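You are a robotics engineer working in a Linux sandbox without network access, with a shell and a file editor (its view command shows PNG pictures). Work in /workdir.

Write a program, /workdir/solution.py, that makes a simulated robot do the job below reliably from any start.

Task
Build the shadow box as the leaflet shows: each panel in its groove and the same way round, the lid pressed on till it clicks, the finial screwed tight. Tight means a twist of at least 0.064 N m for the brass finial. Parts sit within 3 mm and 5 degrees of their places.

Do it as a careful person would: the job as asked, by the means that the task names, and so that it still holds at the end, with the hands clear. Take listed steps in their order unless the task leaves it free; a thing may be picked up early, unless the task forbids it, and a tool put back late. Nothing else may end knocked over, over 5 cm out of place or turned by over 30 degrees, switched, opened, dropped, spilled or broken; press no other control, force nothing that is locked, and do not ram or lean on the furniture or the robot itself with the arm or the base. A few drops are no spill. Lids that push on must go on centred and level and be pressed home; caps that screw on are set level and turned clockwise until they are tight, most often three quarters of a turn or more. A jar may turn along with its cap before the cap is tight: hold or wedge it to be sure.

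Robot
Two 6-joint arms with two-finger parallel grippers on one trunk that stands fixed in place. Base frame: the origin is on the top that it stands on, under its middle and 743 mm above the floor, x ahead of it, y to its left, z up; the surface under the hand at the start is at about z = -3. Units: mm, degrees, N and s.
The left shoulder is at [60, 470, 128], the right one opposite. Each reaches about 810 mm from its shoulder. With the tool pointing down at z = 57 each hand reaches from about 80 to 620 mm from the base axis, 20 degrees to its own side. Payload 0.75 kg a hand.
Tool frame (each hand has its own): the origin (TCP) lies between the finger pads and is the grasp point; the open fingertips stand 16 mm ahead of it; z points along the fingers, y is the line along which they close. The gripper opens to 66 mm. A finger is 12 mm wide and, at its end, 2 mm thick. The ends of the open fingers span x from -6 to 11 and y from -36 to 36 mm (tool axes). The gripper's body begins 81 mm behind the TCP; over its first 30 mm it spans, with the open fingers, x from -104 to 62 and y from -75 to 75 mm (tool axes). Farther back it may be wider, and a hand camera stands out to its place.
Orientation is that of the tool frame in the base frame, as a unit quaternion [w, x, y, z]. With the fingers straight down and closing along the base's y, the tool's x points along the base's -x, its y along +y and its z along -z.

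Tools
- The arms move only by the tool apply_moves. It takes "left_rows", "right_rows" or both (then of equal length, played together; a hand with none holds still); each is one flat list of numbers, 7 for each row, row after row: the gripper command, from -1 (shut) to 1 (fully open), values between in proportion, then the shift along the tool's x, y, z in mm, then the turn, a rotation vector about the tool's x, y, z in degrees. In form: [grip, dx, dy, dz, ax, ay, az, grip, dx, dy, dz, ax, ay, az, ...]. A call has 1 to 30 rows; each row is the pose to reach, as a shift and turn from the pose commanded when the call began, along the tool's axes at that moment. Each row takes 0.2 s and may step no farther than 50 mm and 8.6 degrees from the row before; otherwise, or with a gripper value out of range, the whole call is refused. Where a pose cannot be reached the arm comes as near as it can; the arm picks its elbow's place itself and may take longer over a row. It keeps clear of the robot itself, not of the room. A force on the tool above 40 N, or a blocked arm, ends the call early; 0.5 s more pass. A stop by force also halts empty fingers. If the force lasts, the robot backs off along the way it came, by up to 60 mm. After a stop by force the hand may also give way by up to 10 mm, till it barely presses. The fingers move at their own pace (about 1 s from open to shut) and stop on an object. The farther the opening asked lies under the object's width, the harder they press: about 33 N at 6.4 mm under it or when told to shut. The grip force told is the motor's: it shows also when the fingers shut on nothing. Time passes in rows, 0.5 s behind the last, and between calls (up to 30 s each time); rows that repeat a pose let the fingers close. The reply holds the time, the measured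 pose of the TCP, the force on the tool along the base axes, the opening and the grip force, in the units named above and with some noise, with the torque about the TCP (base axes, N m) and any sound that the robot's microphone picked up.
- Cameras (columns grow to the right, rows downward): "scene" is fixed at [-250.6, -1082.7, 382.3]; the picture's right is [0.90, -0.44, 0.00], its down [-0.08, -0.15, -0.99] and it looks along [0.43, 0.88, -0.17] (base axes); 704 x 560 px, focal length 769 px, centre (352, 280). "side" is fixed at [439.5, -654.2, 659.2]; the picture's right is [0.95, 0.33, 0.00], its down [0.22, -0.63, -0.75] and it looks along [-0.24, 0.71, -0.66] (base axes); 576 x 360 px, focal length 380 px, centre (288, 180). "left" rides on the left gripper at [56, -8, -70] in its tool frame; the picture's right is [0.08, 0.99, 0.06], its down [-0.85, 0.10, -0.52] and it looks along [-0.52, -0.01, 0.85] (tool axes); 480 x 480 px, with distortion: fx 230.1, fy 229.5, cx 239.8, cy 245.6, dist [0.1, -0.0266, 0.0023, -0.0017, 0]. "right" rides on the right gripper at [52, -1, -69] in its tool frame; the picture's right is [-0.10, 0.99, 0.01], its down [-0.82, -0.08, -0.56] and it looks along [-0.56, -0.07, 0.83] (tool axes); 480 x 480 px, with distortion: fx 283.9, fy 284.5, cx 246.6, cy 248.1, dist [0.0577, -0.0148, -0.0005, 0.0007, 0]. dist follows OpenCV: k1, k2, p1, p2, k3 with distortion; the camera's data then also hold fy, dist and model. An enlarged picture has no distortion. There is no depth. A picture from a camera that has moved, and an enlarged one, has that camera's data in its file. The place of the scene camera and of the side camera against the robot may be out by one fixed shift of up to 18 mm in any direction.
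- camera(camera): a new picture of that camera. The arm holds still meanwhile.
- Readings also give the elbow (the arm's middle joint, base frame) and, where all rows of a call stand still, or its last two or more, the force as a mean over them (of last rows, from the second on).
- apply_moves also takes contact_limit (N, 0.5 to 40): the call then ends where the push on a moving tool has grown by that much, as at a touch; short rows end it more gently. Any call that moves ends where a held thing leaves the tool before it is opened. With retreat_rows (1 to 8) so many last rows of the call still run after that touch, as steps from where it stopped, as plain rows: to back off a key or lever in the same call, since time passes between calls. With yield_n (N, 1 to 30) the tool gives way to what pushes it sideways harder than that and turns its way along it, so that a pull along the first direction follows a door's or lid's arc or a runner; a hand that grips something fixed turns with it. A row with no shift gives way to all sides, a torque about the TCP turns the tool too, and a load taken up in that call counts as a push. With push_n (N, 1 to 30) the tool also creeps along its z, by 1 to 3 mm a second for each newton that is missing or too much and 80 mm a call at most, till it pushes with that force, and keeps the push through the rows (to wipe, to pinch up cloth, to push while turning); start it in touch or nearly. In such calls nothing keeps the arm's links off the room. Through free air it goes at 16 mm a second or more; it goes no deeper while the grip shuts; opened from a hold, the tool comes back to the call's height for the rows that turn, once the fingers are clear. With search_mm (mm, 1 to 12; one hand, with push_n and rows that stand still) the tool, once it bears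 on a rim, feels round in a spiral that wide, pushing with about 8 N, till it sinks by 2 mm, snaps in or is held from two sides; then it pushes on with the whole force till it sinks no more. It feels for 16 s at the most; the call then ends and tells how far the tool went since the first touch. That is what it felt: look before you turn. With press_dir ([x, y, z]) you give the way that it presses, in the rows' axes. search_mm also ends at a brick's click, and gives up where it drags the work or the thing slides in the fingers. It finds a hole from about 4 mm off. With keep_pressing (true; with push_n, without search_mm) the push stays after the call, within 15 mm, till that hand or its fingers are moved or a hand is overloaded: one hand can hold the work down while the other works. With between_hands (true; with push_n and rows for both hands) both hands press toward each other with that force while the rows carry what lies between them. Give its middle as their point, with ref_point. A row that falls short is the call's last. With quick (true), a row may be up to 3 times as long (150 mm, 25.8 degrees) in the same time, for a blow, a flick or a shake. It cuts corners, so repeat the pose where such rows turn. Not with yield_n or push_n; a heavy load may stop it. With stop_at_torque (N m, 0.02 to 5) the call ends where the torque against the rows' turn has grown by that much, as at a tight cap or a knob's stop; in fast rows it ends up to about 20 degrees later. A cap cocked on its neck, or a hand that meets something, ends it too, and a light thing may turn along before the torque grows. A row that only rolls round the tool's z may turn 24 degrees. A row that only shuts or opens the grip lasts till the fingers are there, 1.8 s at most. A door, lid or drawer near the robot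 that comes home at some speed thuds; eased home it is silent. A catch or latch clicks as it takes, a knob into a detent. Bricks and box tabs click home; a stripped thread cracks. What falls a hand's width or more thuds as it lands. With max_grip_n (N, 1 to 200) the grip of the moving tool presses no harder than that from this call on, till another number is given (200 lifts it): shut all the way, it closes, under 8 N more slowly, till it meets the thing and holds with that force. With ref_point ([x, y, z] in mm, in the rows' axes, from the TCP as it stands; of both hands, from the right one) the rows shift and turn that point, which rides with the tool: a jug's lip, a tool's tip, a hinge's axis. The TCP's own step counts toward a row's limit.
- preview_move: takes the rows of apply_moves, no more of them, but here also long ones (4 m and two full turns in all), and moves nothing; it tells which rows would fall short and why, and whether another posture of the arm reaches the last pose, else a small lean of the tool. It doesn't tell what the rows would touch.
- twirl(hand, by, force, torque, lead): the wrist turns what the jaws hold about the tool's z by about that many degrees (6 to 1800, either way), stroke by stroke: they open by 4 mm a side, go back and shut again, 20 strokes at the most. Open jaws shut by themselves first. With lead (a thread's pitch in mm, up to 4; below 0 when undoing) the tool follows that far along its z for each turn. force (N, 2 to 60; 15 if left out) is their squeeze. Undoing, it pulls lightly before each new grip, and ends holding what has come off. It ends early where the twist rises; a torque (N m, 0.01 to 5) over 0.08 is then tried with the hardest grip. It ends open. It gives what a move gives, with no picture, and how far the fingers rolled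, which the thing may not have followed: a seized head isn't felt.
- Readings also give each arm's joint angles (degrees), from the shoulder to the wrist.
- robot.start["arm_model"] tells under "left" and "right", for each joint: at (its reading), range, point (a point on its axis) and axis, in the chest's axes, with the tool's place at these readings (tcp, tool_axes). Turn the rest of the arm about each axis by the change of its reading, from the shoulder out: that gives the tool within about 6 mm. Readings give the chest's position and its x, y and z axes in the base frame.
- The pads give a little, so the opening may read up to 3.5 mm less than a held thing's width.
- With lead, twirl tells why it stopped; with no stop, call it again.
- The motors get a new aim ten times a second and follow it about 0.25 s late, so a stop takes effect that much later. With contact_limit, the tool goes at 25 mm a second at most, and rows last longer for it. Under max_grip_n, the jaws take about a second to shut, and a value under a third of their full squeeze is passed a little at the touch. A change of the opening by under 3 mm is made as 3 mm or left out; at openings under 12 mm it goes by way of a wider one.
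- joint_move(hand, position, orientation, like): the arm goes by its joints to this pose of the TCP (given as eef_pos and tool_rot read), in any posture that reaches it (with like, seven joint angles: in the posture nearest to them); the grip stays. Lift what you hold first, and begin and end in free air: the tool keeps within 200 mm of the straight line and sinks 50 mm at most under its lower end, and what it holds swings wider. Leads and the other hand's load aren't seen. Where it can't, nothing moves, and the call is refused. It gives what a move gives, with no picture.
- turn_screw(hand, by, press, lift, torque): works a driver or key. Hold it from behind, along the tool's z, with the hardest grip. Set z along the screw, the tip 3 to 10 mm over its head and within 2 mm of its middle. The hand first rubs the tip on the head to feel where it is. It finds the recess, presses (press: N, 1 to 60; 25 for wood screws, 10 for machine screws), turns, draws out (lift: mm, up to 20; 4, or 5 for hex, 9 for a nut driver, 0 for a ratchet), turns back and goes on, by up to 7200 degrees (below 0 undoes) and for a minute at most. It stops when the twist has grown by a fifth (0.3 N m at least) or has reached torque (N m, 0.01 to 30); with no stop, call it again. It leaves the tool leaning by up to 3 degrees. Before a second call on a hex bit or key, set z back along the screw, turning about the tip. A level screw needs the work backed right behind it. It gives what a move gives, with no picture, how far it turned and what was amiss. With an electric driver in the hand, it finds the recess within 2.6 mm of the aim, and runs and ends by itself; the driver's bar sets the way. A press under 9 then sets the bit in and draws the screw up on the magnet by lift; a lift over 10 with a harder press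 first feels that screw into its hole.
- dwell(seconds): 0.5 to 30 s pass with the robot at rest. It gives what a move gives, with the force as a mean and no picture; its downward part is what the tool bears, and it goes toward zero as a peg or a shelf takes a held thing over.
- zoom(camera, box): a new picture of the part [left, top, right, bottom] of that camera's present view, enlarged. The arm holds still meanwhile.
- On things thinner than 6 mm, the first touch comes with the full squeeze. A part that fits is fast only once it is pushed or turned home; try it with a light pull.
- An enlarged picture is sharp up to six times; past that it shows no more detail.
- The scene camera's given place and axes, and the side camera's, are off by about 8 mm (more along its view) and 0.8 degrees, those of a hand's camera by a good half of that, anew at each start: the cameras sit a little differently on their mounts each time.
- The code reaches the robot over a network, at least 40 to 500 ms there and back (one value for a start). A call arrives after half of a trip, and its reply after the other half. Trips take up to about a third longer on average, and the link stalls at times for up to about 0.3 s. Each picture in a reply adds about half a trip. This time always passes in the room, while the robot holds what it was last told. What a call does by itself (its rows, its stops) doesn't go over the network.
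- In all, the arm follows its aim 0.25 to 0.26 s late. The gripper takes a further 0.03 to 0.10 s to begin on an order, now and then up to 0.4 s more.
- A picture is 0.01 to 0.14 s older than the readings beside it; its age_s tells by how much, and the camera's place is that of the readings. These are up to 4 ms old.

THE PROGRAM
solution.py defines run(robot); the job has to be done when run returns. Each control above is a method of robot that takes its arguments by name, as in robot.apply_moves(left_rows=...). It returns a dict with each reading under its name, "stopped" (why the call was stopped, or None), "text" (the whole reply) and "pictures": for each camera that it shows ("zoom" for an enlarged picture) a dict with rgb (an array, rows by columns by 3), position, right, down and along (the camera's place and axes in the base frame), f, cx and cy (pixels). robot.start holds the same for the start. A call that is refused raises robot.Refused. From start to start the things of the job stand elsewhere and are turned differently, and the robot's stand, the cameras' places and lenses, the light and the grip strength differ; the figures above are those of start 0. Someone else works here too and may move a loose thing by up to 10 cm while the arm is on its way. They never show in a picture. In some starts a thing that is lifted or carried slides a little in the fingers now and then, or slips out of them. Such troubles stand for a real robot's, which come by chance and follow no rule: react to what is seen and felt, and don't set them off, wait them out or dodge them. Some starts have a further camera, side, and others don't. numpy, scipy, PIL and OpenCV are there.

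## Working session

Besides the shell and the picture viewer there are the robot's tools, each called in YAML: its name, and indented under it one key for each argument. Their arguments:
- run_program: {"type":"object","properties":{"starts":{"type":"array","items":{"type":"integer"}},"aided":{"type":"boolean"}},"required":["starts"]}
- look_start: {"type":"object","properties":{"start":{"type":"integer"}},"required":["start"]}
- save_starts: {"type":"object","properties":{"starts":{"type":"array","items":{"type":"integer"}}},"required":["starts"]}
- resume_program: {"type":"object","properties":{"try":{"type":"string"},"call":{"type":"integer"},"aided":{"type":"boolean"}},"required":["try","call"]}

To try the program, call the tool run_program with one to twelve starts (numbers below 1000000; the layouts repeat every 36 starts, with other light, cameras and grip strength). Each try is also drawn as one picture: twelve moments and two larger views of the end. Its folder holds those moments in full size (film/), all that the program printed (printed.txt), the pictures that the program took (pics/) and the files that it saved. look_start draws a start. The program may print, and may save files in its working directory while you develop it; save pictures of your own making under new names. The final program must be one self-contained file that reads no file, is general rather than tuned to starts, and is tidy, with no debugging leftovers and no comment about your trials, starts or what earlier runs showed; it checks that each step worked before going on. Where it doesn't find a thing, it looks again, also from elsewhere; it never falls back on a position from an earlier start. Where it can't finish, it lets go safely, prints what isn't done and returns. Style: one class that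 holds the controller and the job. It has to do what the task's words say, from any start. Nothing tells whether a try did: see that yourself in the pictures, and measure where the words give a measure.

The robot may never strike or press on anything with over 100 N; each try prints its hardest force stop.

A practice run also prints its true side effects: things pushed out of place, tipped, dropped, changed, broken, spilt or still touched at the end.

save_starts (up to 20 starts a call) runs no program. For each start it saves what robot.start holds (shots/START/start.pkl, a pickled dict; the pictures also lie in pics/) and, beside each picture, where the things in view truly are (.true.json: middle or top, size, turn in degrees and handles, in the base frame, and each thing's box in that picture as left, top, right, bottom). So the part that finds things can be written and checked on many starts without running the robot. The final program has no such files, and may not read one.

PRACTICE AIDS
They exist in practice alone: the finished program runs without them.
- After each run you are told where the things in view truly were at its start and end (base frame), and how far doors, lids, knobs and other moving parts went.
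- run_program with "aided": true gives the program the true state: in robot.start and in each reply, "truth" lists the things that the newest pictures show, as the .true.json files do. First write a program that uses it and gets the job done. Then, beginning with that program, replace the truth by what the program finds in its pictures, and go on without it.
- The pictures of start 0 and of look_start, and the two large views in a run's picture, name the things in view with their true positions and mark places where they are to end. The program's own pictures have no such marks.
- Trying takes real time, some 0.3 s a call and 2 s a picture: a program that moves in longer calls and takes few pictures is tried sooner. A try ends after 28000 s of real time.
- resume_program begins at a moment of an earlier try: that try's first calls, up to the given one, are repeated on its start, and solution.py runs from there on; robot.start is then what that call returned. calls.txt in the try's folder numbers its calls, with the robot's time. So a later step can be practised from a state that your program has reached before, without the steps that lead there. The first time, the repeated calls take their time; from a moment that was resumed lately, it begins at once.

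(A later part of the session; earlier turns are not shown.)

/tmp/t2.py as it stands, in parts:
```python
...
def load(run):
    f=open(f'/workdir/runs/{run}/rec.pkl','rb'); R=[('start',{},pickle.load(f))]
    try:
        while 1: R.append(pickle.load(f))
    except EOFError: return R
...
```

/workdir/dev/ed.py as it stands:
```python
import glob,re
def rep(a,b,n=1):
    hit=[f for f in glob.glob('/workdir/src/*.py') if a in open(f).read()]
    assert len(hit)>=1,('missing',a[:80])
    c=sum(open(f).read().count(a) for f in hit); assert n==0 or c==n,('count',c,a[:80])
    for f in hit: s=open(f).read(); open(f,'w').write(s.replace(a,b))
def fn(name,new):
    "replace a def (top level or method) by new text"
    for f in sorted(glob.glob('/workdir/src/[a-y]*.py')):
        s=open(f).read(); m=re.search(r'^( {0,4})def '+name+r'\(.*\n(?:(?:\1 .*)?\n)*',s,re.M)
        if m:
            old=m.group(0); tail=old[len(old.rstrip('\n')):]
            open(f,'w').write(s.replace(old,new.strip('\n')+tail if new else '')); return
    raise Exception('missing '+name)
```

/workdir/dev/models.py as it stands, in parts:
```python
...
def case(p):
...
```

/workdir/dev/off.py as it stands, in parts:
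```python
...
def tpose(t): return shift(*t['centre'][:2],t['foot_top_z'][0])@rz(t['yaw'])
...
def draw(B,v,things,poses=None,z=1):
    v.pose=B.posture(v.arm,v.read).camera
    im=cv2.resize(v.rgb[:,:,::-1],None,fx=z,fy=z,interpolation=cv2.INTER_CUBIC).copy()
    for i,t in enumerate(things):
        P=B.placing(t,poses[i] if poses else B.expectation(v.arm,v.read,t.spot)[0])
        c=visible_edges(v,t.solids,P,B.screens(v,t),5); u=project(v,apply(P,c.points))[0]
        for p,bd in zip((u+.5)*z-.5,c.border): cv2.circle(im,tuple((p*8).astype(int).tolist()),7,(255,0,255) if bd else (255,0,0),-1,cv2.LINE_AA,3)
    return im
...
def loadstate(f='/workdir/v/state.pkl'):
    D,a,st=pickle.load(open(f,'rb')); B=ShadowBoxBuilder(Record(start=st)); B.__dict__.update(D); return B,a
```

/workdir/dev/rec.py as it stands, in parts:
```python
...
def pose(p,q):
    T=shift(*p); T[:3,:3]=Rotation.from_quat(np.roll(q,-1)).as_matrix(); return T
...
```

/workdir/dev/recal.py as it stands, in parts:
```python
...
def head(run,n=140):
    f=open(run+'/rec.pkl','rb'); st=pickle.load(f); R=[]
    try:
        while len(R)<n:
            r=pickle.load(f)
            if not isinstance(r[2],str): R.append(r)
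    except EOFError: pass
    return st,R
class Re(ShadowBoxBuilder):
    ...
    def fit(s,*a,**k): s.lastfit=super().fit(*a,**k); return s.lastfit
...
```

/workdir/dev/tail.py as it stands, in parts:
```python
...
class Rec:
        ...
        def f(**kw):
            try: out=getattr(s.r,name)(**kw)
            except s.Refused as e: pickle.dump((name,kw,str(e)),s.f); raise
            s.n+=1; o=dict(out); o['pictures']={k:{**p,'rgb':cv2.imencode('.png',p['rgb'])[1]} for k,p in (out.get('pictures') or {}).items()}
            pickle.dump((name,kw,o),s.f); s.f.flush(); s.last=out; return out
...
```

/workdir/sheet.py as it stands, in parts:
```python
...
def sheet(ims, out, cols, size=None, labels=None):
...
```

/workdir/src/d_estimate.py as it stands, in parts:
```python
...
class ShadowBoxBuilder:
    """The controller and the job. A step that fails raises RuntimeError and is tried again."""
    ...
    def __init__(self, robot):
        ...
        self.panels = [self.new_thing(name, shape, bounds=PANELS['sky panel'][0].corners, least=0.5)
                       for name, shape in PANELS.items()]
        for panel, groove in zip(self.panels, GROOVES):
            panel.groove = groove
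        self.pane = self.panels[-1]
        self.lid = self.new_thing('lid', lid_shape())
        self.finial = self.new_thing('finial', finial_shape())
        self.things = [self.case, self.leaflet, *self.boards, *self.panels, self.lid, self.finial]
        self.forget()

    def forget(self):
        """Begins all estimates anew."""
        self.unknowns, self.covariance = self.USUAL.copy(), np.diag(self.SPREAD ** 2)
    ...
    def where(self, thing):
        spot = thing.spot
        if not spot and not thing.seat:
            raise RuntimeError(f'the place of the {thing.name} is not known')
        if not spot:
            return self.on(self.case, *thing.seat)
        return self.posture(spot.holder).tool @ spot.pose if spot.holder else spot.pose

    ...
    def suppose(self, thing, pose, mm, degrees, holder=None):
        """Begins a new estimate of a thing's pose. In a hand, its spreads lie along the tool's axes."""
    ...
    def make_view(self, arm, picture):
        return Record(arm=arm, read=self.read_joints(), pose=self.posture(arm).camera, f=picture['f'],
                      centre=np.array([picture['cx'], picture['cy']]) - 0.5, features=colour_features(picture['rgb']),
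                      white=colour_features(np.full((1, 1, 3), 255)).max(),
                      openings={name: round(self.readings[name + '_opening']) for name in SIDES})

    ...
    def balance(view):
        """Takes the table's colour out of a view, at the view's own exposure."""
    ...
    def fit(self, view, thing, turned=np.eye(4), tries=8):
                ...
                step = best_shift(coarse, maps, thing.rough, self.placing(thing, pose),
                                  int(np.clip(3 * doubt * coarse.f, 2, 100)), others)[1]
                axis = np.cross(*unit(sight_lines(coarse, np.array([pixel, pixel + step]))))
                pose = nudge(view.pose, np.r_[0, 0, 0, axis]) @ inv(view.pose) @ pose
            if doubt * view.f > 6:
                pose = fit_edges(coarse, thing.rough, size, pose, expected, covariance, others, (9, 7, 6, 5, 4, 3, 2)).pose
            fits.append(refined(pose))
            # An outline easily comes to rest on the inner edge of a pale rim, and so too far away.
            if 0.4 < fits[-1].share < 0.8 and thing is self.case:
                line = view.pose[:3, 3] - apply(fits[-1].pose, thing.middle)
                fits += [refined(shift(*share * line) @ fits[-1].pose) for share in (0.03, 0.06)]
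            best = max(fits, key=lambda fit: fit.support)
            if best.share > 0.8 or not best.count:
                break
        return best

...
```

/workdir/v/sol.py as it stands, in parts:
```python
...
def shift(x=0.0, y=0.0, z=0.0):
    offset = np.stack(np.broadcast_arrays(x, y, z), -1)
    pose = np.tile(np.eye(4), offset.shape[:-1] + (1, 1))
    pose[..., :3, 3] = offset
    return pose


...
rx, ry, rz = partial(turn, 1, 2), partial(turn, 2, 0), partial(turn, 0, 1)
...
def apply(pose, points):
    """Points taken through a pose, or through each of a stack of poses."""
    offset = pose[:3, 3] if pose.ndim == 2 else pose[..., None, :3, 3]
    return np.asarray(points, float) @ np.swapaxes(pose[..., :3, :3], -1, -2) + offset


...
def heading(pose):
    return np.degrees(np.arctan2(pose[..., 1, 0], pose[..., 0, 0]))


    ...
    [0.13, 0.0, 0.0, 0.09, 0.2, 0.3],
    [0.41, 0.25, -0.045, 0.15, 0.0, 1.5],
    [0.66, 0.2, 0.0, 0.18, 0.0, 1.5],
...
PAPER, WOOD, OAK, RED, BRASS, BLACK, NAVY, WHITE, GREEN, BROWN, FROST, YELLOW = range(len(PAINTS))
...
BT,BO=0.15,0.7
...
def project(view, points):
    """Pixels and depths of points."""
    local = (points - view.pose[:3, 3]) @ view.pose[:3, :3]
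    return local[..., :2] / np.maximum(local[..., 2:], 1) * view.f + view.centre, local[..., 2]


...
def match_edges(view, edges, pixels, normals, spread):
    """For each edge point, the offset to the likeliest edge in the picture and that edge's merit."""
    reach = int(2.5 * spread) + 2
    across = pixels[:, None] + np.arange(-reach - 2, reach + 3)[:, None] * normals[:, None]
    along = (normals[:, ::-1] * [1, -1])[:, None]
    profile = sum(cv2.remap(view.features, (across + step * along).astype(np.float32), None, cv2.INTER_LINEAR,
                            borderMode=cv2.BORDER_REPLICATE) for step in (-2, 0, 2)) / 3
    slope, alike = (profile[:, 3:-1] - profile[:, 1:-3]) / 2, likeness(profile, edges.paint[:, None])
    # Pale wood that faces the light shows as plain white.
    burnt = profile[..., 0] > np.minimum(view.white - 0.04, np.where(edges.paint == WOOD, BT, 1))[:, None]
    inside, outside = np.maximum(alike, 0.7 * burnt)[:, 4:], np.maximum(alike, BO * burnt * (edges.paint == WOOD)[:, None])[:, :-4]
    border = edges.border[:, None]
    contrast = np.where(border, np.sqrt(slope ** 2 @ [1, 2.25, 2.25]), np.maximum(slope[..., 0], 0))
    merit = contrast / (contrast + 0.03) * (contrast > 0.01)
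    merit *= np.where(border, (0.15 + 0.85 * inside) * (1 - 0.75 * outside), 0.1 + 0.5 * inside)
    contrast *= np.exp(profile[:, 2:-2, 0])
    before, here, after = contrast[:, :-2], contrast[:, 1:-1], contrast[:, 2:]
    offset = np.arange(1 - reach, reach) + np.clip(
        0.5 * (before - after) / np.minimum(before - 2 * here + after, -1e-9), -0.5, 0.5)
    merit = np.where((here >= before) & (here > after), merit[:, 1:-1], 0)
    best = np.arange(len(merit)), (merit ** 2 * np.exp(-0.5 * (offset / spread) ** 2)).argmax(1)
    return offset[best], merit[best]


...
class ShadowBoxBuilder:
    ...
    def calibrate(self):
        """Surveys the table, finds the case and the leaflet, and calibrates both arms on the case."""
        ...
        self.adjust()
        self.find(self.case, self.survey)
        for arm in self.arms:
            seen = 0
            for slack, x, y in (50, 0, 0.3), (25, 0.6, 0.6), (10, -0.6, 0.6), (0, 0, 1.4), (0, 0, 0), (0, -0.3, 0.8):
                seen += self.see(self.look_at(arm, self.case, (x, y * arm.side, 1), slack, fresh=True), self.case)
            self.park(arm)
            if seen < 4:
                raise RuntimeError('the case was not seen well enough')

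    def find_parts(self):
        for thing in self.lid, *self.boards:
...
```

```bash
cd /workdir; head -40 runs/054_start238/log.txt | cut -c1-90; cat > v/q11.py <<'E'
import sys; sys.argv=['','']
from recal import *
st,R=head('/workdir/runs/054_start238'); B=Re(Record(start=st)); B.R=R; B.run='x'; B.Z=[i for i,r in enumerate(R) if r[0]=='zoom']; B.L=[]
try: B.calibrate()
except AssertionError: pass
for l in B.L: print(l)
print(B.where(B.case)[:3,3],heading(B.where(B.case)),B.unknowns)
sheet([draw(B,v,[B.case])[:300] for v in B.survey],'v/a.png',2,(720,450),[str(v.id) for v in B.survey])
E
./py v/q11.py; ls runs/054_start238 | head -30
```

```text
[0 t0] > calibrate cpu 0 scale 1.0000
[33 t44] > find case cpu 0 scale 1.0000
[33 t44]   MISS 29 r case 0.48 343 [0. 0. 0. 0. 0. 0.]
[45 t75]   see 40 l case 0.63 285 [-0.2  0.1 -0.  -0.  -0.   1.1] misfit 0.02
[45 t75]   MISS 37 l case 0.54 233 [0. 0. 0. 0. 0. 0.]
[45 t75]   see 45 l case 0.59 200 [ 1.6 -6.7  3.7  0.  -0.   0. ] misfit 0.82
[45 t75] > find leaflet cpu 19 scale 0.9989
[45 t75]   see 32 r leaflet 0.70 271 [-0.  -1.1 -1.2  0.  -0.   4.6] misfit 2.59
[45 t75]   see 18 l leaflet 0.83 145 [ 6.1  3.1 -4.5  0.   0.  -1.3] misfit 0.40
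[45 t75]   see 23 r leaflet 0.84 205 [ 2.8  3.6  1.6 -0.   0.   0.3] misfit 1.26
[45 t75]   see 12 l leaflet 0.56 122 [ 2.   2.7 -1.5 -0.   0.  -0.2] misfit 1.11
[45 t75]   MISS 15 l leaflet 0.49 89 [0. 0. 0. 0. 0. 0.]
[45 t75]   see 26 r leaflet 0.81 233 [ 2.5  0.7 -1.3  0.   0.   0.2] misfit 1.77
[45 t75]   see 29 r leaflet 0.82 160 [ 0.7  0.8 -0.5  0.  -0.   0. ] misfit 0.99
[45 t75]   MISS 9 l leaflet 0.04 107 [0. 0. 0. 0. 0. 0.]
[57 t117] > find case cpu 22 scale 1.0000
[57 t117]   see 55 r case 0.66 574 [-1.6 -1.5 -1.4 -0.  -0.  -1.5] misfit 8.87
[57 t117]   see 29 r case 0.89 347 [ 3.5 12.1 -1.7 -0.  -0.   0.9] misfit 3.50
[57 t117]   see 32 r case 0.97 132 [ 0.  -1.6  0.5 -0.   0.  -0. ] misfit 2.63
[57 t117]   see 26 r case 0.83 119 [ 0.5 -0.1  0.4  0.  -0.   0. ] misfit 3.06
[57 t117]   MISS 49 l case 0.55 460 [0. 0. 0. 0. 0. 0.]
[57 t117]   see 15 l case 0.59 209 [ 1.3 -0.6  0.6  0.  -0.  -0.1] misfit 0.66
[57 t117]   see 23 r case 0.83 88 [ 0.3  0.2 -0.1 -0.  -0.   0. ] misfit 1.07
[57 t117]   see 18 l case 0.76 67 [-7.   1.9 -0.6 -0.   0.   0.8] misfit 1.88
[57 t117]   MISS 9 l case 0.28 97 [0. 0. 0. 0. 0. 0.]
[57 t117]   MISS 12 l case 0.51 60 [0. 0. 0. 0. 0. 0.]
[62 t141]   MISS 62 l case 0.46 427 [0. 0. 0. 0. 0. 0.]
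[67 t154]   see 67 l case 0.62 541 [-0.3  1.3 -1.1 -0.   0.   0.1] misfit 1.04
[72 t168]   see 72 l case 0.89 694 [-5.3 -1.1  4.9  0.   0.   0.7] misfit 7.70
[76 t179]   see 76 l case 0.86 645 [-2.2 -1.   0.5 -0.   0.   0.2] misfit 6.75
[79 t184]   see 79 l case 0.79 647 [ 0.3 -1.   0.8  0.  -0.  -0.1] misfit 5.22
[83 t192]   see 83 l case 0.82 678 [-0.7 -0.1  0.6  0.   0.   0.1] misfit 1.46
[89 t203]   see 89 r case 0.90 456 [ 0.4  0.3  0.7 -0.  -0.   0. ] misfit 4.80
[93 t213]   see 93 r case 0.93 695 [ 0.4 -0.2 -0.3 -0.  -0.   0. ] misfit 4.54
[97 t222]   see 97 r case 0.94 778 [-0.5 -0.2  0.4 -0.  -0.  -0.1] misfit 2.66
[100 t227]   see 100 r case 0.84 716 [ 0.3  0.7 -0.2  0.   0.   0. ] misfit 3.74
[103 t232]   see 103 r case 0.82 747 [ 0.2  0.3  0.1  0.  -0.   0. ] misfit 3.85
[108 t244]   see 108 r case 0.89 659 [ 0.3  0.1  0.1 -0.  -0.   0. ] misfit 26.33
[110 t252] > find_parts cpu 39 scale 1.0584
[110 t252] > find lid cpu 39 scale 1.0584
('case', 29, 'r', np.float64(0.5968680176911161), 353, True)
('case', 32, 'r', np.float64(0.7223715940177735), 129, True)
('case', 9, 'l', np.float64(0.714952683588465), 79, True)
('case', 18, 'l', np.float64(0.9253731343283582), 67, True)
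('case', 26, 'r', np.float64(0.6994202584714713), 139, True)
('case', 15, 'l', np.float64(0.6455981021737348), 231, True)
('case', 23, 'r', np.float64(0.6385654013197782), 142, True)
('case', 12, 'l', np.float64(0.29531948310054523), 86, False)
('leaflet', 32, 'r', np.float64(0.7321789380722685), 272, True)
('leaflet', 29, 'r', np.float64(0.8742214442750837), 155, True)
('leaflet', 26, 'r', np.float64(0.8844117163595898), 177, True)
('leaflet', 23, 'r', np.float64(0.7831719784092848), 154, True)
('leaflet', 18, 'l', np.float64(0.7594837135311481), 145, True)
('leaflet', 15, 'l', np.float64(0.5087523204585147), 110, False)
('leaflet', 12, 'l', np.float64(0.21935902499301874), 102, False)
('leaflet', 9, 'l', np.float64(0.05578190631103288), 51, False)
[176.64 -18.59 -10.41] 95.71750800199447 [  1.04 -10.41   0.72   0.15   0.19  -0.65  -1.11  -2.56   0.    -0.04   3.84  -1.48   6.62   0.01   0.01   0.01   0.7    0.05   0.12   0.06  -2.51   1.63   0.01  -0.13  -2.69  -0.89   8.03   0.01
  -0.01  -0.01]
calls.txt
col.pkl
film
film.png
log.txt
o009_case_x.jpg
o009_leaflet_x.jpg
o009_lid_x.jpg
o012_case_x.jpg
o012_lid_x.jpg
o015_leaflet_x.jpg
o018_lid_x.jpg
o029_case_x.jpg
o029_lid_x.jpg
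o032_lid_x.jpg
o037_case_x.jpg
o049_case_x.jpg
o049_left_x.jpg
o062_case_x.jpg
pics
printed.txt
r191_sky.jpg
r195_sky.jpg
r201_sky.jpg
r232_hills.jpg
r237_hills.jpg
r245_hills.jpg
r279_village.jpg
r283_village.jpg
r290_village.jpg
```

View /workdir/v/a.png

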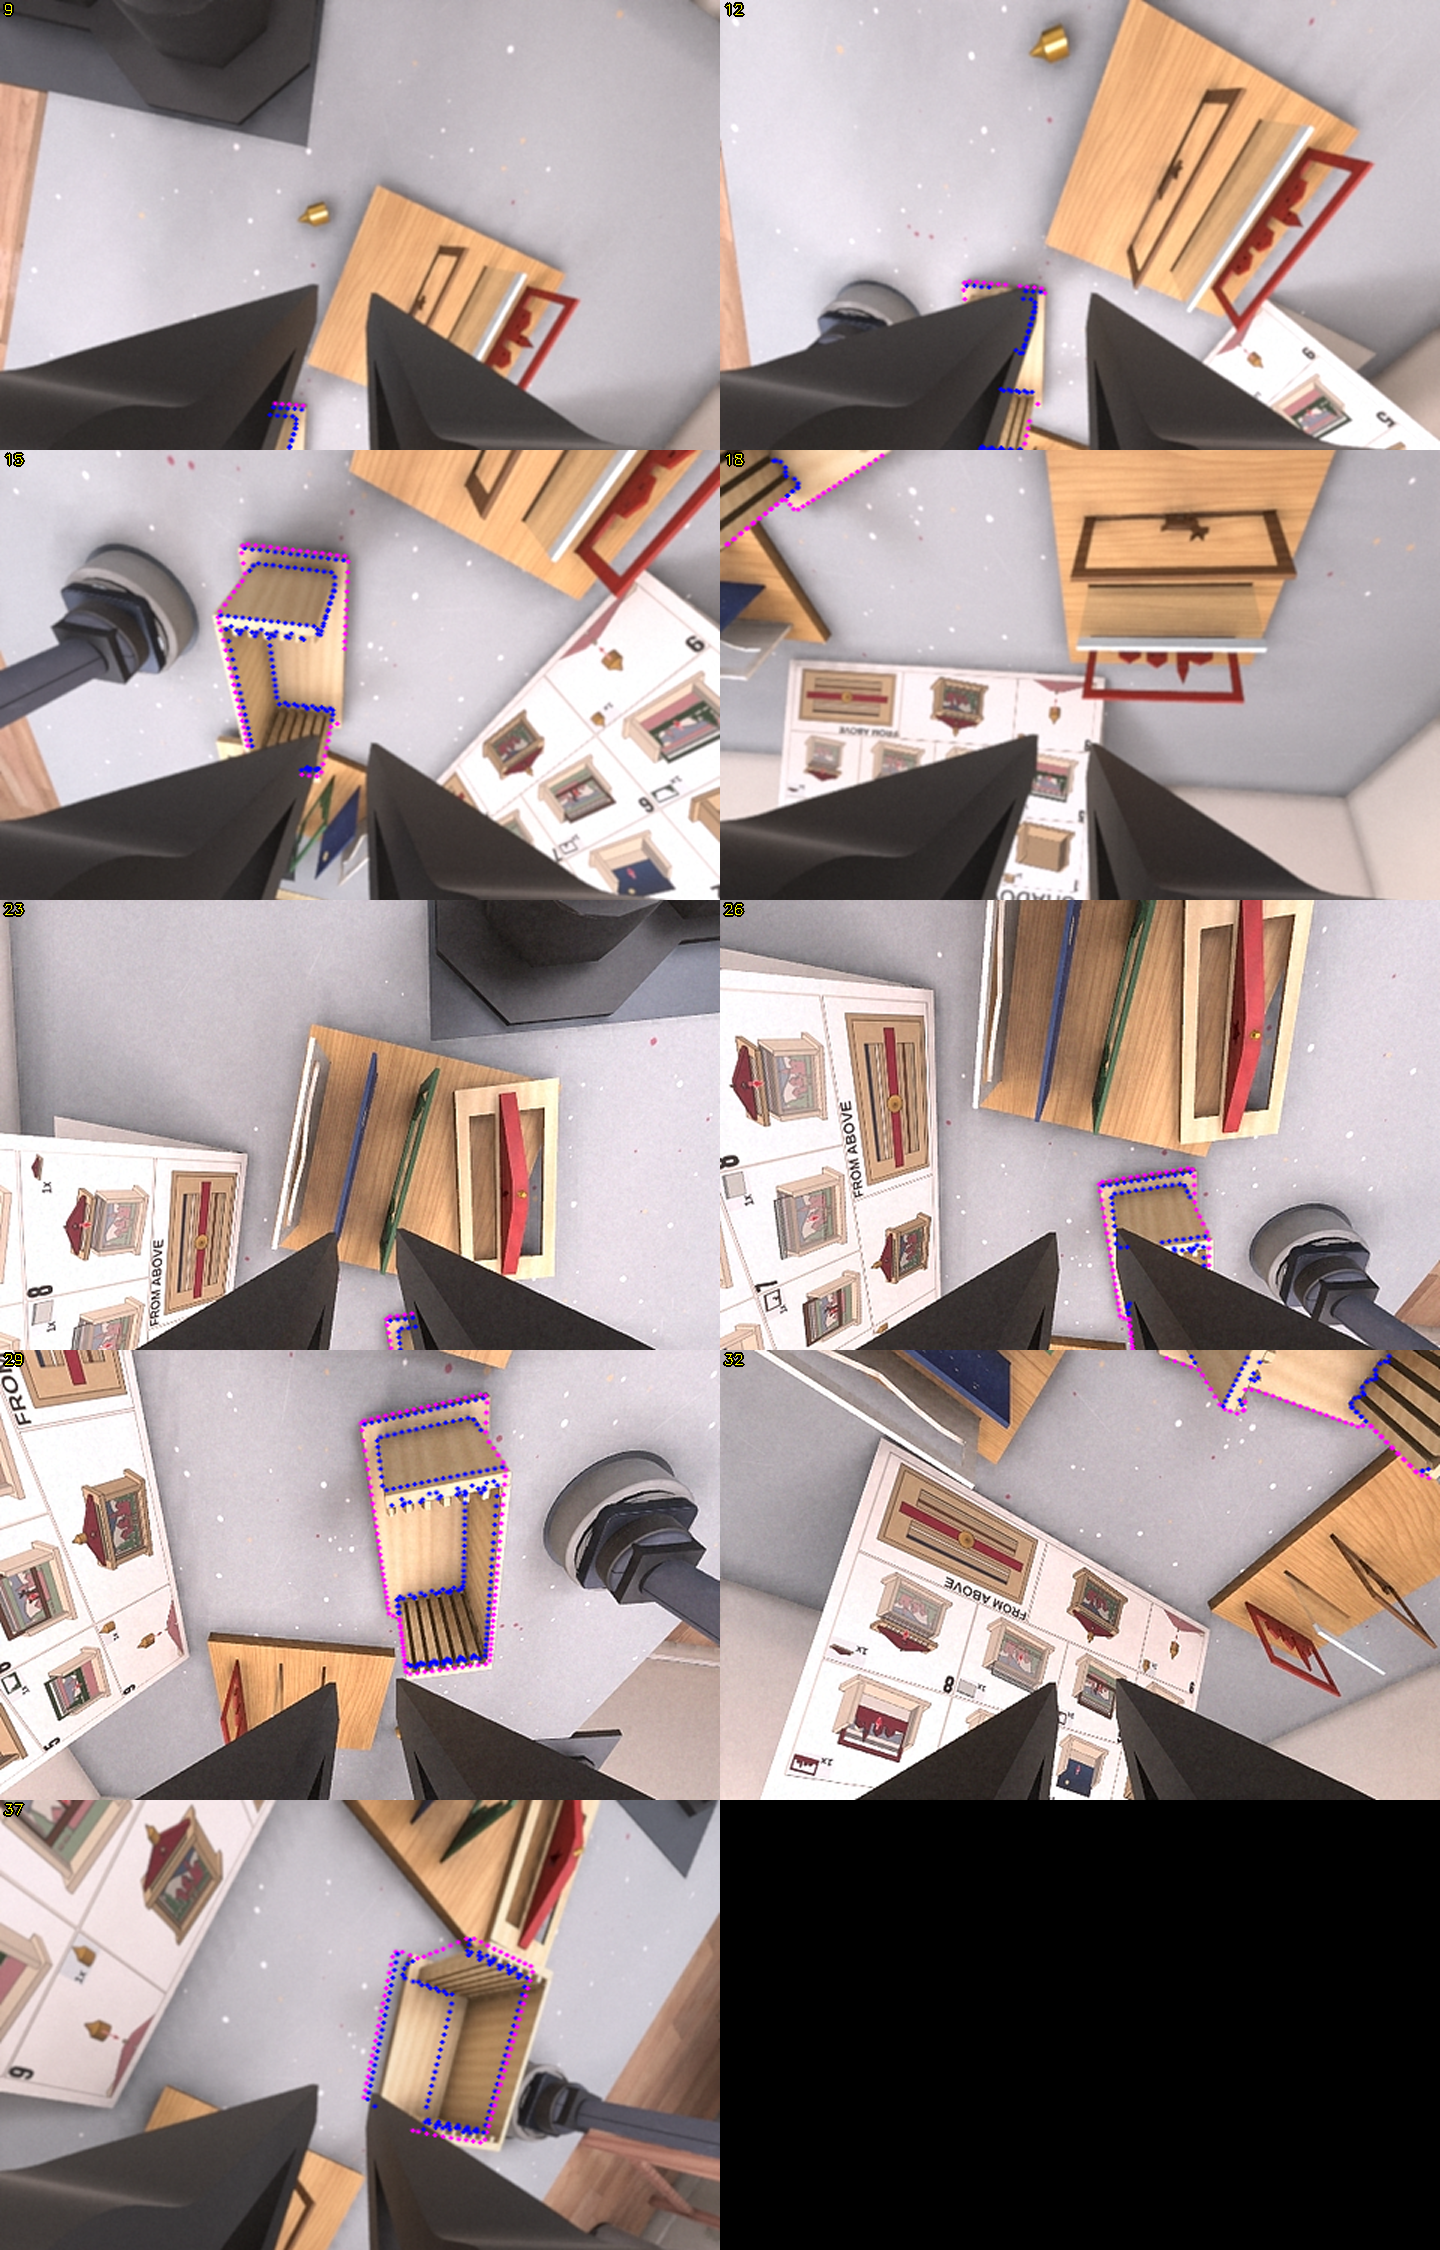

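```bash
cd /workdir; cat > v/q12.py <<'E'
import sys; sys.argv=['','']
from recal import *
import re
D=[]
for run in sorted(glob.glob('/workdir/runs/04[279]_*')+glob.glob('/workdir/runs/05[49]_*')):
    S=sorted(glob.glob(run+'/state*.pkl'),key=lambda f:int(re.findall(r'state(\d+)',f)[0]))
    st,R=head(run); B=Re(Record(start=st)); B.R=R; Z=[i for i,r in enumerate(R) if r[0]=='zoom']
    if '245' in run:
        P=tpose([t for t in st['truth'] if 'case' in t['name']][0])@shift(0,0,0); tones=[np.array([5.31,-.03,.01]),np.array([5.49,-.06,-.01])]
    else:
        S=[s for s in (loadstate(f)[0] for f in S[:3]) if s.lid.spot and s.case.spot]
        if not S: continue
        P=S[0].case.spot.pose; tones=[a.tone for a in S[0].arms]
    V=[]
    for n in [Z[i] for i in (2,3,6,7,8,9,10)]:
        V.append((n+1,R[n][1]['camera'],[r[2] for r in R[:n] if r[0]!='zoom'][-1],R[n][2]['pictures']['zoom']))
    st={**st,'pictures':{k:{**p,'rgb':None} for k,p in st['pictures'].items()}}
    for v in V: v[2]['pictures']=None
    D.append((run[-3:],st,P,tones,V))
pickle.dump(D,open('v/first.pkl','wb')); print(len(D))
E
./py v/q12.py; cat > dev/first.py <<'E'
from off import *
import off; exec(sys.argv[1],off.__dict__)
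from multiprocessing import Pool
import os
cv2.setNumThreads(1)
D=pickle.load(open('/workdir/v/first.pkl','rb'))
BEST=pickle.load(open('/workdir/v/best.pkl','rb')) if os.path.exists('/workdir/v/best.pkl') else {}
HARD=len(sys.argv)>2
def one(i):
    run,st,P,tones,V=D[i]; B=ShadowBoxBuilder(Record(start=st)); out={}
    for a,t in zip(B.arms,tones): a.tone=t
    for n,cam,rd,p in V:
        if HARD and not BEST.get((run,n),(0,0))[1]: continue
        B.readings=rd; v=B.balance(B.make_view(B.arms[cam=='right'],{**p,'rgb':cv2.imdecode(p['rgb'],1)}))
        B.suppose(B.case,P@shift(3,-3)@rz(2),6,4); f=B.fit(v,B.case,tries=4)
        if f.count>150: out[run,n]=f.share
    return out
t=time.time(); O={k:v for o in Pool(2).map(one,range(len(D)),1) for k,v in o.items()}
for k,s in O.items(): b=BEST.get(k,(0,0)); BEST[k]=(max(s,b[0]),b[1] or s<.75)
pickle.dump(BEST,open('/workdir/v/best.pkl','wb'))
sh=np.array(list(O.values())); print(len(O),'mean',sh.mean().round(3),'<.75:',(sh<.75).sum(),'t',round(time.time()-t),' '.join(f'{k[0]}/{k[1]}:{s:.2f}({BEST[k][0]:.2f})' for k,s in O.items() if s<.75))
E
./py dev/first.py 'BT,BO=9,0'; ./py dev/first.py ''
```

```text
55
371 mean 0.892 <.75: 19 t 13 170/41:0.66(0.66) 207/15:0.62(0.62) 207/18:0.66(0.66) 207/29:0.64(0.64) 207/32:0.56(0.56) 207/38:0.64(0.64) 207/43:0.51(0.51) 208/18:0.68(0.68) 208/43:0.65(0.65) 210/14:0.66(0.66) 210/17:0.60(0.60) 211/28:0.74(0.74) 215/15:0.74(0.74) 217/28:0.66(0.66) 238/15:0.65(0.65) 238/29:0.68(0.68) 238/37:0.65(0.65) 239/44:0.68(0.68) 241/29:0.61(0.61)
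371 mean 0.896 <.75: 14 t 12 170/41:0.66(0.66) 207/29:0.64(0.64) 207/32:0.28(0.56) 207/38:0.50(0.64) 207/43:0.53(0.53) 208/43:0.65(0.65) 210/14:0.66(0.66) 211/28:0.73(0.74) 215/15:0.74(0.74) 217/28:0.66(0.66) 238/15:0.65(0.65) 238/37:0.65(0.65) 239/44:0.67(0.68) 241/29:0.61(0.61)
```

```bash
cd /workdir; ./py dev/first.py 'BT=.08'; ./py dev/first.py 'BT=.03';  ./py dev/first.py 'PAINTS[WOOD]=[0.38,0.35,-0.045,0.17,0,1.5]'; python - <<'E'
p='dev/first.py'; s=open(p).read()
s=s.replace("        if f.count>150: out","        if f.count>150 and f.share<.75: v.rgb=cv2.imdecode(p['rgb'],1); c=project(v,apply(f.pose,B.case.middle))[0]; r=v.f*125/norm(v.pose[:3,3]-f.pose[:3,3]); cv2.imwrite(f'/workdir/v/rc/{run}_{n}.png',cv2.getRectSubPix(draw(B,v,[B.case],[f.pose],2),(int(r*4),)*2,tuple(c*2)))\n        if f.count>150: out")
s=s.replace("t=time.time();","os.system('rm -f /workdir/v/rc/*'); t=time.time();")+"F=sorted(glob.glob('v/rc/*')); sheet([cv2.imread(f) for f in F],'v/a.png',4,(360,360),[f[5:] for f in F])\n"
open(p,'w').write(s)
E
./py dev/first.py ''
```

```text
370 mean 0.901 <.75: 10 t 12 207/29:0.64(0.64) 207/38:0.51(0.64) 207/43:0.52(0.53) 210/14:0.67(0.67) 211/28:0.73(0.74) 215/15:0.74(0.74) 217/28:0.66(0.66) 239/44:0.67(0.68) 241/29:0.61(0.61) 245/17:0.72(0.87)
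371 mean 0.899 <.75: 12 t 11 207/29:0.63(0.64) 207/32:0.25(0.56) 207/38:0.51(0.64) 207/43:0.53(0.53) 210/14:0.67(0.67) 211/28:0.73(0.74) 215/15:0.74(0.74) 217/28:0.66(0.66) 239/44:0.67(0.68) 241/29:0.61(0.61) 245/17:0.71(0.87) 245/36:0.63(0.94)
371 mean 0.902 <.75: 10 t 11 207/15:0.55(0.84) 207/18:0.61(0.92) 207/29:0.64(0.64) 207/32:0.55(0.56) 207/38:0.50(0.64) 207/43:0.53(0.53) 210/14:0.67(0.67) 215/15:0.74(0.74) 217/28:0.66(0.66) 241/29:0.68(0.68)
371 mean 0.896 <.75: 14 t 12 170/41:0.66(0.92) 207/29:0.64(0.64) 207/32:0.28(0.56) 207/38:0.50(0.64) 207/43:0.53(0.53) 208/43:0.65(0.93) 210/14:0.66(0.67) 211/28:0.73(0.77) 215/15:0.74(0.74) 217/28:0.66(0.66) 238/15:0.65(0.84) 238/37:0.65(0.88) 239/44:0.67(0.79) 241/29:0.61(0.68)
```

View /workdir/v/a.png

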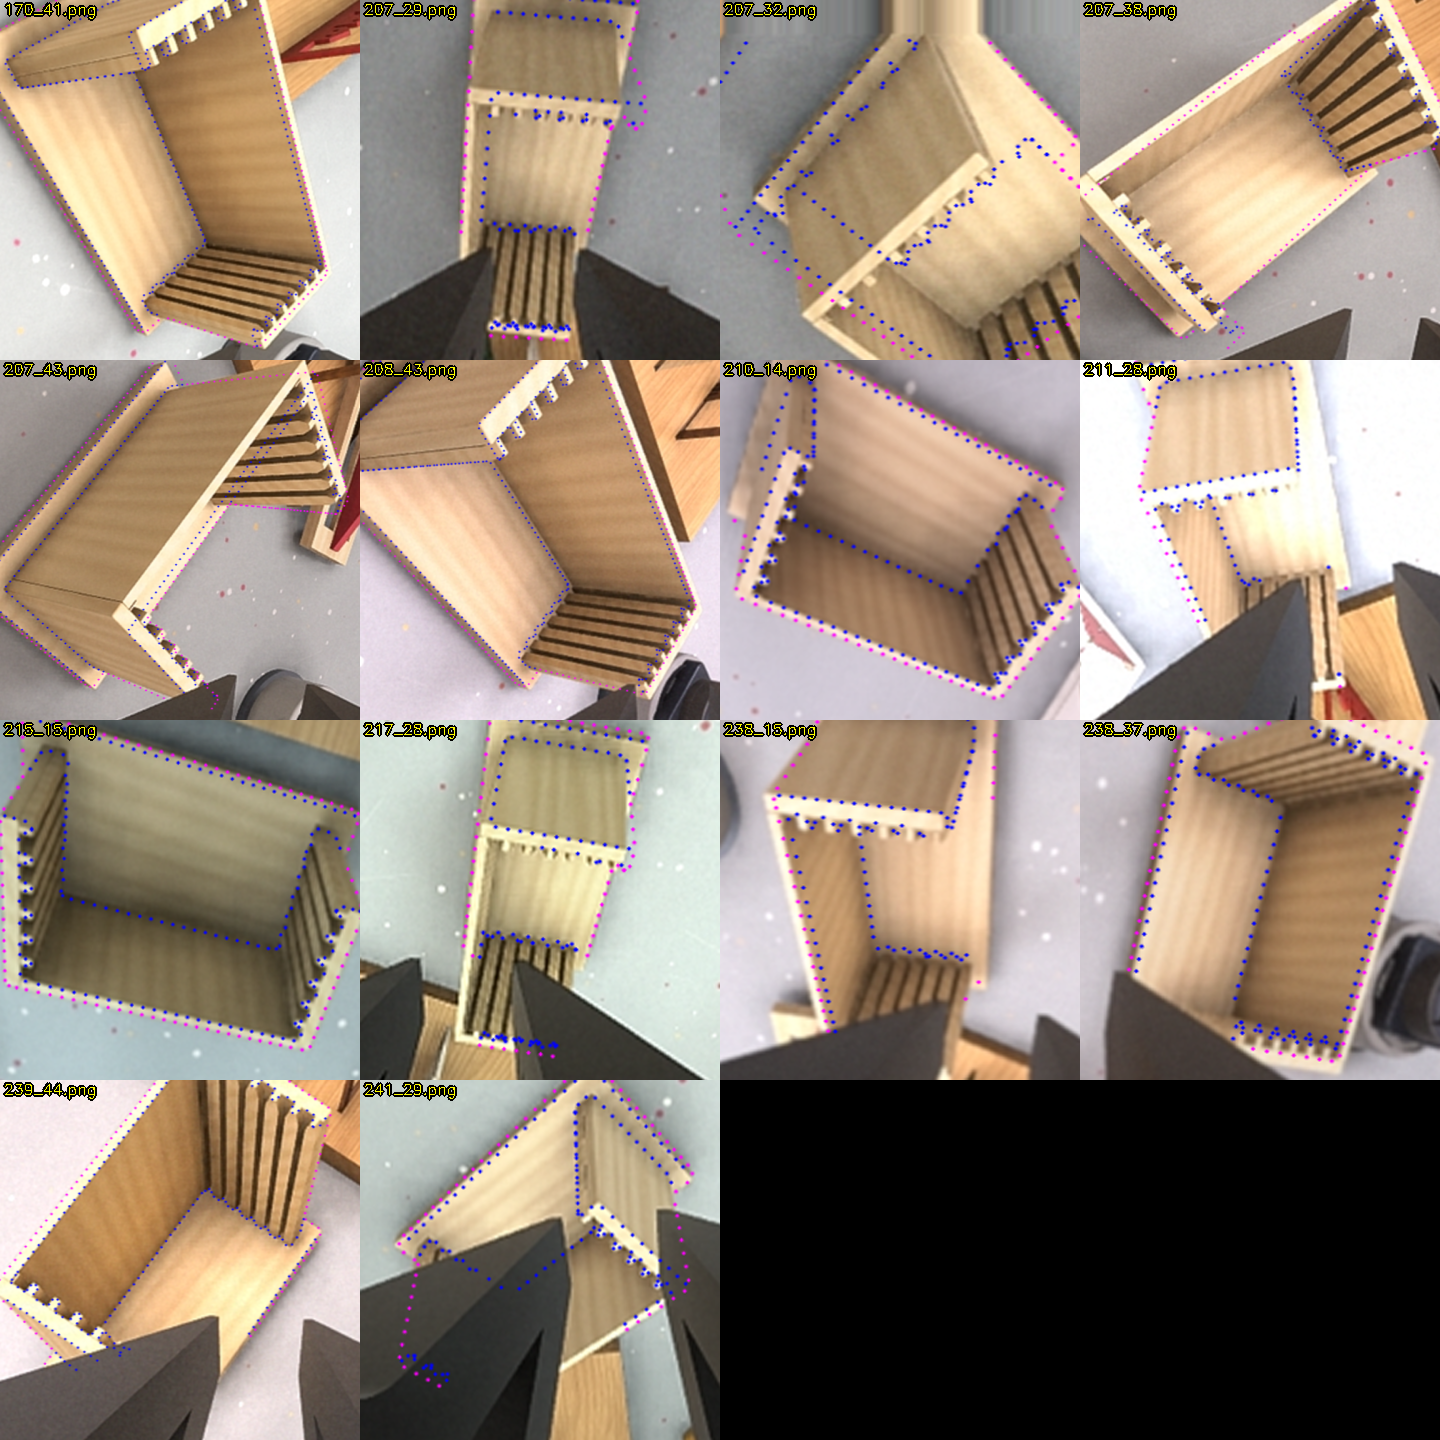

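```bash
cd /workdir; sed -i 's/and thing is self.case:/and thing is self.case and NEAR:/' src/d_estimate.py; sed -i 's/^BT,BO=.*/BT,BO,NEAR=0.09,0.7,1/' src/c_vision.py; for x in 'NEAR=0' 'PAINTS[WOOD]=[0.4,0.32,-0.045,0.16,0,1.5]' 'NEAR=0;PAINTS[WOOD]=[0.4,0.32,-0.045,0.16,0,1.5]' 'NEAR=0;BO=1;PAINTS[WOOD]=[0.4,0.32,-0.045,0.16,0,1.5]' 'NEAR=0;BO=0;PAINTS[WOOD]=[0.4,0.32,-0.045,0.16,0,1.5]' 'NEAR=0;PAINTS[WOOD]=[0.38,0.35,-0.045,0.17,0,1.5]'; do echo $x; ./py dev/first.py $x | sed 's/207[^ ]* //g'; done
```

```text
NEAR=0
371 mean 0.891 <.75: 22 t 10 170/41:0.65(0.92) 173/15:0.60(0.90) 173/18:0.63(0.90) 177/46:0.31(0.93) 179/18:0.70(0.82) 208/43:0.65(0.93) 210/14:0.66(0.67) 210/17:0.75(0.76) 211/28:0.73(0.77) 215/15:0.74(0.74) 217/28:0.66(0.66) 217/37:0.56(0.90) 238/37:0.57(0.88) 239/44:0.50(0.79) 241/29:0.61(0.68) 245/14:0.49(0.87) 245/17:0.46(0.87)
PAINTS[WOOD]=[0.4,0.32,-0.045,0.16,0,1.5]
371 mean 0.901 <.75: 12 t 11 179/18:0.71(0.82) 210/14:0.67(0.67) 211/28:0.75(0.77) 215/15:0.73(0.74) 217/28:0.66(0.66) 239/44:0.72(0.79) 241/29:0.61(0.68) 245/17:0.71(0.87)
NEAR=0;PAINTS[WOOD]=[0.4,0.32,-0.045,0.16,0,1.5]
371 mean 0.896 <.75: 17 t 10 170/41:0.65(0.92) 173/39:0.51(0.91) 179/18:0.71(0.82) 208/43:0.66(0.93) 210/14:0.66(0.67) 211/28:0.75(0.77) 215/15:0.73(0.74) 217/28:0.66(0.66) 238/37:0.55(0.88) 239/44:0.51(0.79) 241/29:0.61(0.68) 245/17:0.46(0.87)
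NEAR=0;BO=1;PAINTS[WOOD]=[0.4,0.32,-0.045,0.16,0,1.5]
371 mean 0.886 <.75: 22 t 10 170/41:0.66(0.92) 176/29:0.75(0.76) 177/46:0.31(0.93) 179/18:0.65(0.82) 208/43:0.66(0.93) 209/18:0.45(0.89) 210/14:0.66(0.67) 210/17:0.72(0.76) 211/28:0.73(0.77) 215/15:0.73(0.74) 217/28:0.66(0.66) 235/42:0.73(0.78) 238/37:0.52(0.88) 239/44:0.51(0.79) 241/29:0.61(0.68) 245/17:0.66(0.87)
NEAR=0;BO=0;PAINTS[WOOD]=[0.4,0.32,-0.045,0.16,0,1.5]
371 mean 0.887 <.75: 27 t 10 170/41:0.66(0.92) 172/42:0.66(0.91) 173/39:0.41(0.91) 179/18:0.71(0.82) 208/43:0.66(0.93) 210/14:0.66(0.67) 214/18:0.62(0.84) 214/38:0.52(0.92) 215/15:0.73(0.74) 217/28:0.66(0.66) 227/43:0.65(0.91) 230/41:0.56(0.95) 238/15:0.67(0.84) 238/37:0.53(0.88) 238/40:0.62(0.94) 238/45:0.73(0.91) 239/44:0.51(0.79) 241/29:0.60(0.68) 245/14:0.49(0.87) 245/17:0.46(0.87) 245/47:0.49(0.86)
NEAR=0;PAINTS[WOOD]=[0.38,0.35,-0.045,0.17,0,1.5]
371 mean 0.895 <.75: 18 t 12 170/41:0.66(0.92) 173/39:0.51(0.91) 179/18:0.71(0.82) 208/43:0.66(0.93) 210/14:0.66(0.67) 215/15:0.74(0.74) 217/28:0.67(0.67) 238/37:0.58(0.88) 239/44:0.53(0.79) 241/29:0.65(0.68) 245/17:0.47(0.87) 245/47:0.48(0.86)
```

```bash
cd /workdir; cat > v/e.py <<'E'
from ed import *
rep("BT,BO,NEAR=0.09,0.7,1\n",""); rep(" and NEAR:",":")
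rep('''    burnt = profile[..., 0] > np.minimum(view.white - 0.04, np.where(edges.paint == WOOD, BT, 1))[:, None]
    inside, outside = np.maximum(alike, 0.7 * burnt)[:, 4:], np.maximum(alike, BO * burnt * (edges.paint == WOOD)[:, None])[:, :-4]
    border = edges.border[:, None]
''','''    border, wooden = edges.border[:, None], edges.paint[:, None] == WOOD
    burnt = 0.7 * (profile[..., 0] > np.minimum(view.white - 0.04, np.where(wooden, 0.1, 1)))
    inside, outside = np.maximum(alike, burnt)[:, 4:], np.maximum(alike, burnt * wooden)[:, :-4]
''')
rep("[0.41, 0.25, -0.045, 0.15, 0.0, 1.5]","[0.4, 0.32, -0.045, 0.16, 0.0, 1.5]")
rep('''        self.forget()
        for arm in self.arms:
            x, y =''','''        self.forget()
        self.case.least = max(0.72 - 0.05 * self.attempt, 0.58)  # no doubtful fit may get into the calibration
        for arm in self.arms:
            x, y =''')
rep('''                raise RuntimeError('the case was not seen well enough')
''','''                raise RuntimeError('the case was not seen well enough')
        self.case.least = 0.58
''')
E
./py v/e.py; ./py dev/first.py '' | sed 's/207[^ ]* //g';  time ./py dev/recal.py '' '059_*' '054_*' | cut -c1-130
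```

```text
371 mean 0.899 <.75: 12 t 11 177/46:0.30(0.93) 210/14:0.67(0.67) 211/28:0.75(0.77) 215/15:0.73(0.74) 217/28:0.66(0.67) 239/44:0.72(0.79) 241/29:0.61(0.68) 245/17:0.72(0.87)
054_start228 mean 0.948 misfit 3.1 13  cpu 19  
054_start229 mean 0.935 misfit 1.3 4  cpu 22  
054_start230 mean 0.934 misfit 9.9 131 ('case', 89) cpu 30  
054_start231 mean 0.919 misfit 1.6 11  cpu 23  
054_start232 mean 0.909 misfit 8.8 70 ('leaflet', 18) cpu 25  
054_start233 mean 0.895 misfit 1.8 9  cpu 25  
054_start234 mean 0.917 misfit 1.8 6  cpu 26  
054_start235 mean 0.879 misfit 1.3 4  cpu 11  AssertionError()[('leaflet', 10, 'l', np.float64(0.5765616982183166), 28, True)]
054_start236 mean 0.925 misfit 2.0 15  cpu 29  
054_start237 mean 0.914 misfit 2.2 7  cpu 26  
054_start238 mean 0.895 misfit 3.6 29 ('case', 108) cpu 33 29r:0.62 
054_start239 mean 0.918 misfit 1.6 6  cpu 25  
059_start240 mean 0.880 misfit 1.4 3  cpu 37  
059_start241 mean 0.907 misfit 0.3 1  cpu 15  AssertionError()[('case', 26, 'r', np.float64(0.8952104263706602), 135, True)]
059_start242 mean 0.918 misfit 2.0 8  cpu 29  
059_start243 mean 0.919 misfit 2.3 14  cpu 33  
059_start244 mean 0.950 misfit 2.4 13  cpu 30  
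059_start245 mean 0.870 misfit 2.7 11  cpu 30  AssertionError()[('case', 68, 'l', np.float64(0.8799824878118875), 784, True)]
059_start246 mean 0.905 misfit 2.6 15  cpu 34  
059_start247 mean 0.912 misfit 2.1 6  cpu 34  
ALL 0.9144 1 0 433 misfit 2.85
real	5m58.271s
user	8m55.842s
sys	0m1.256s
```

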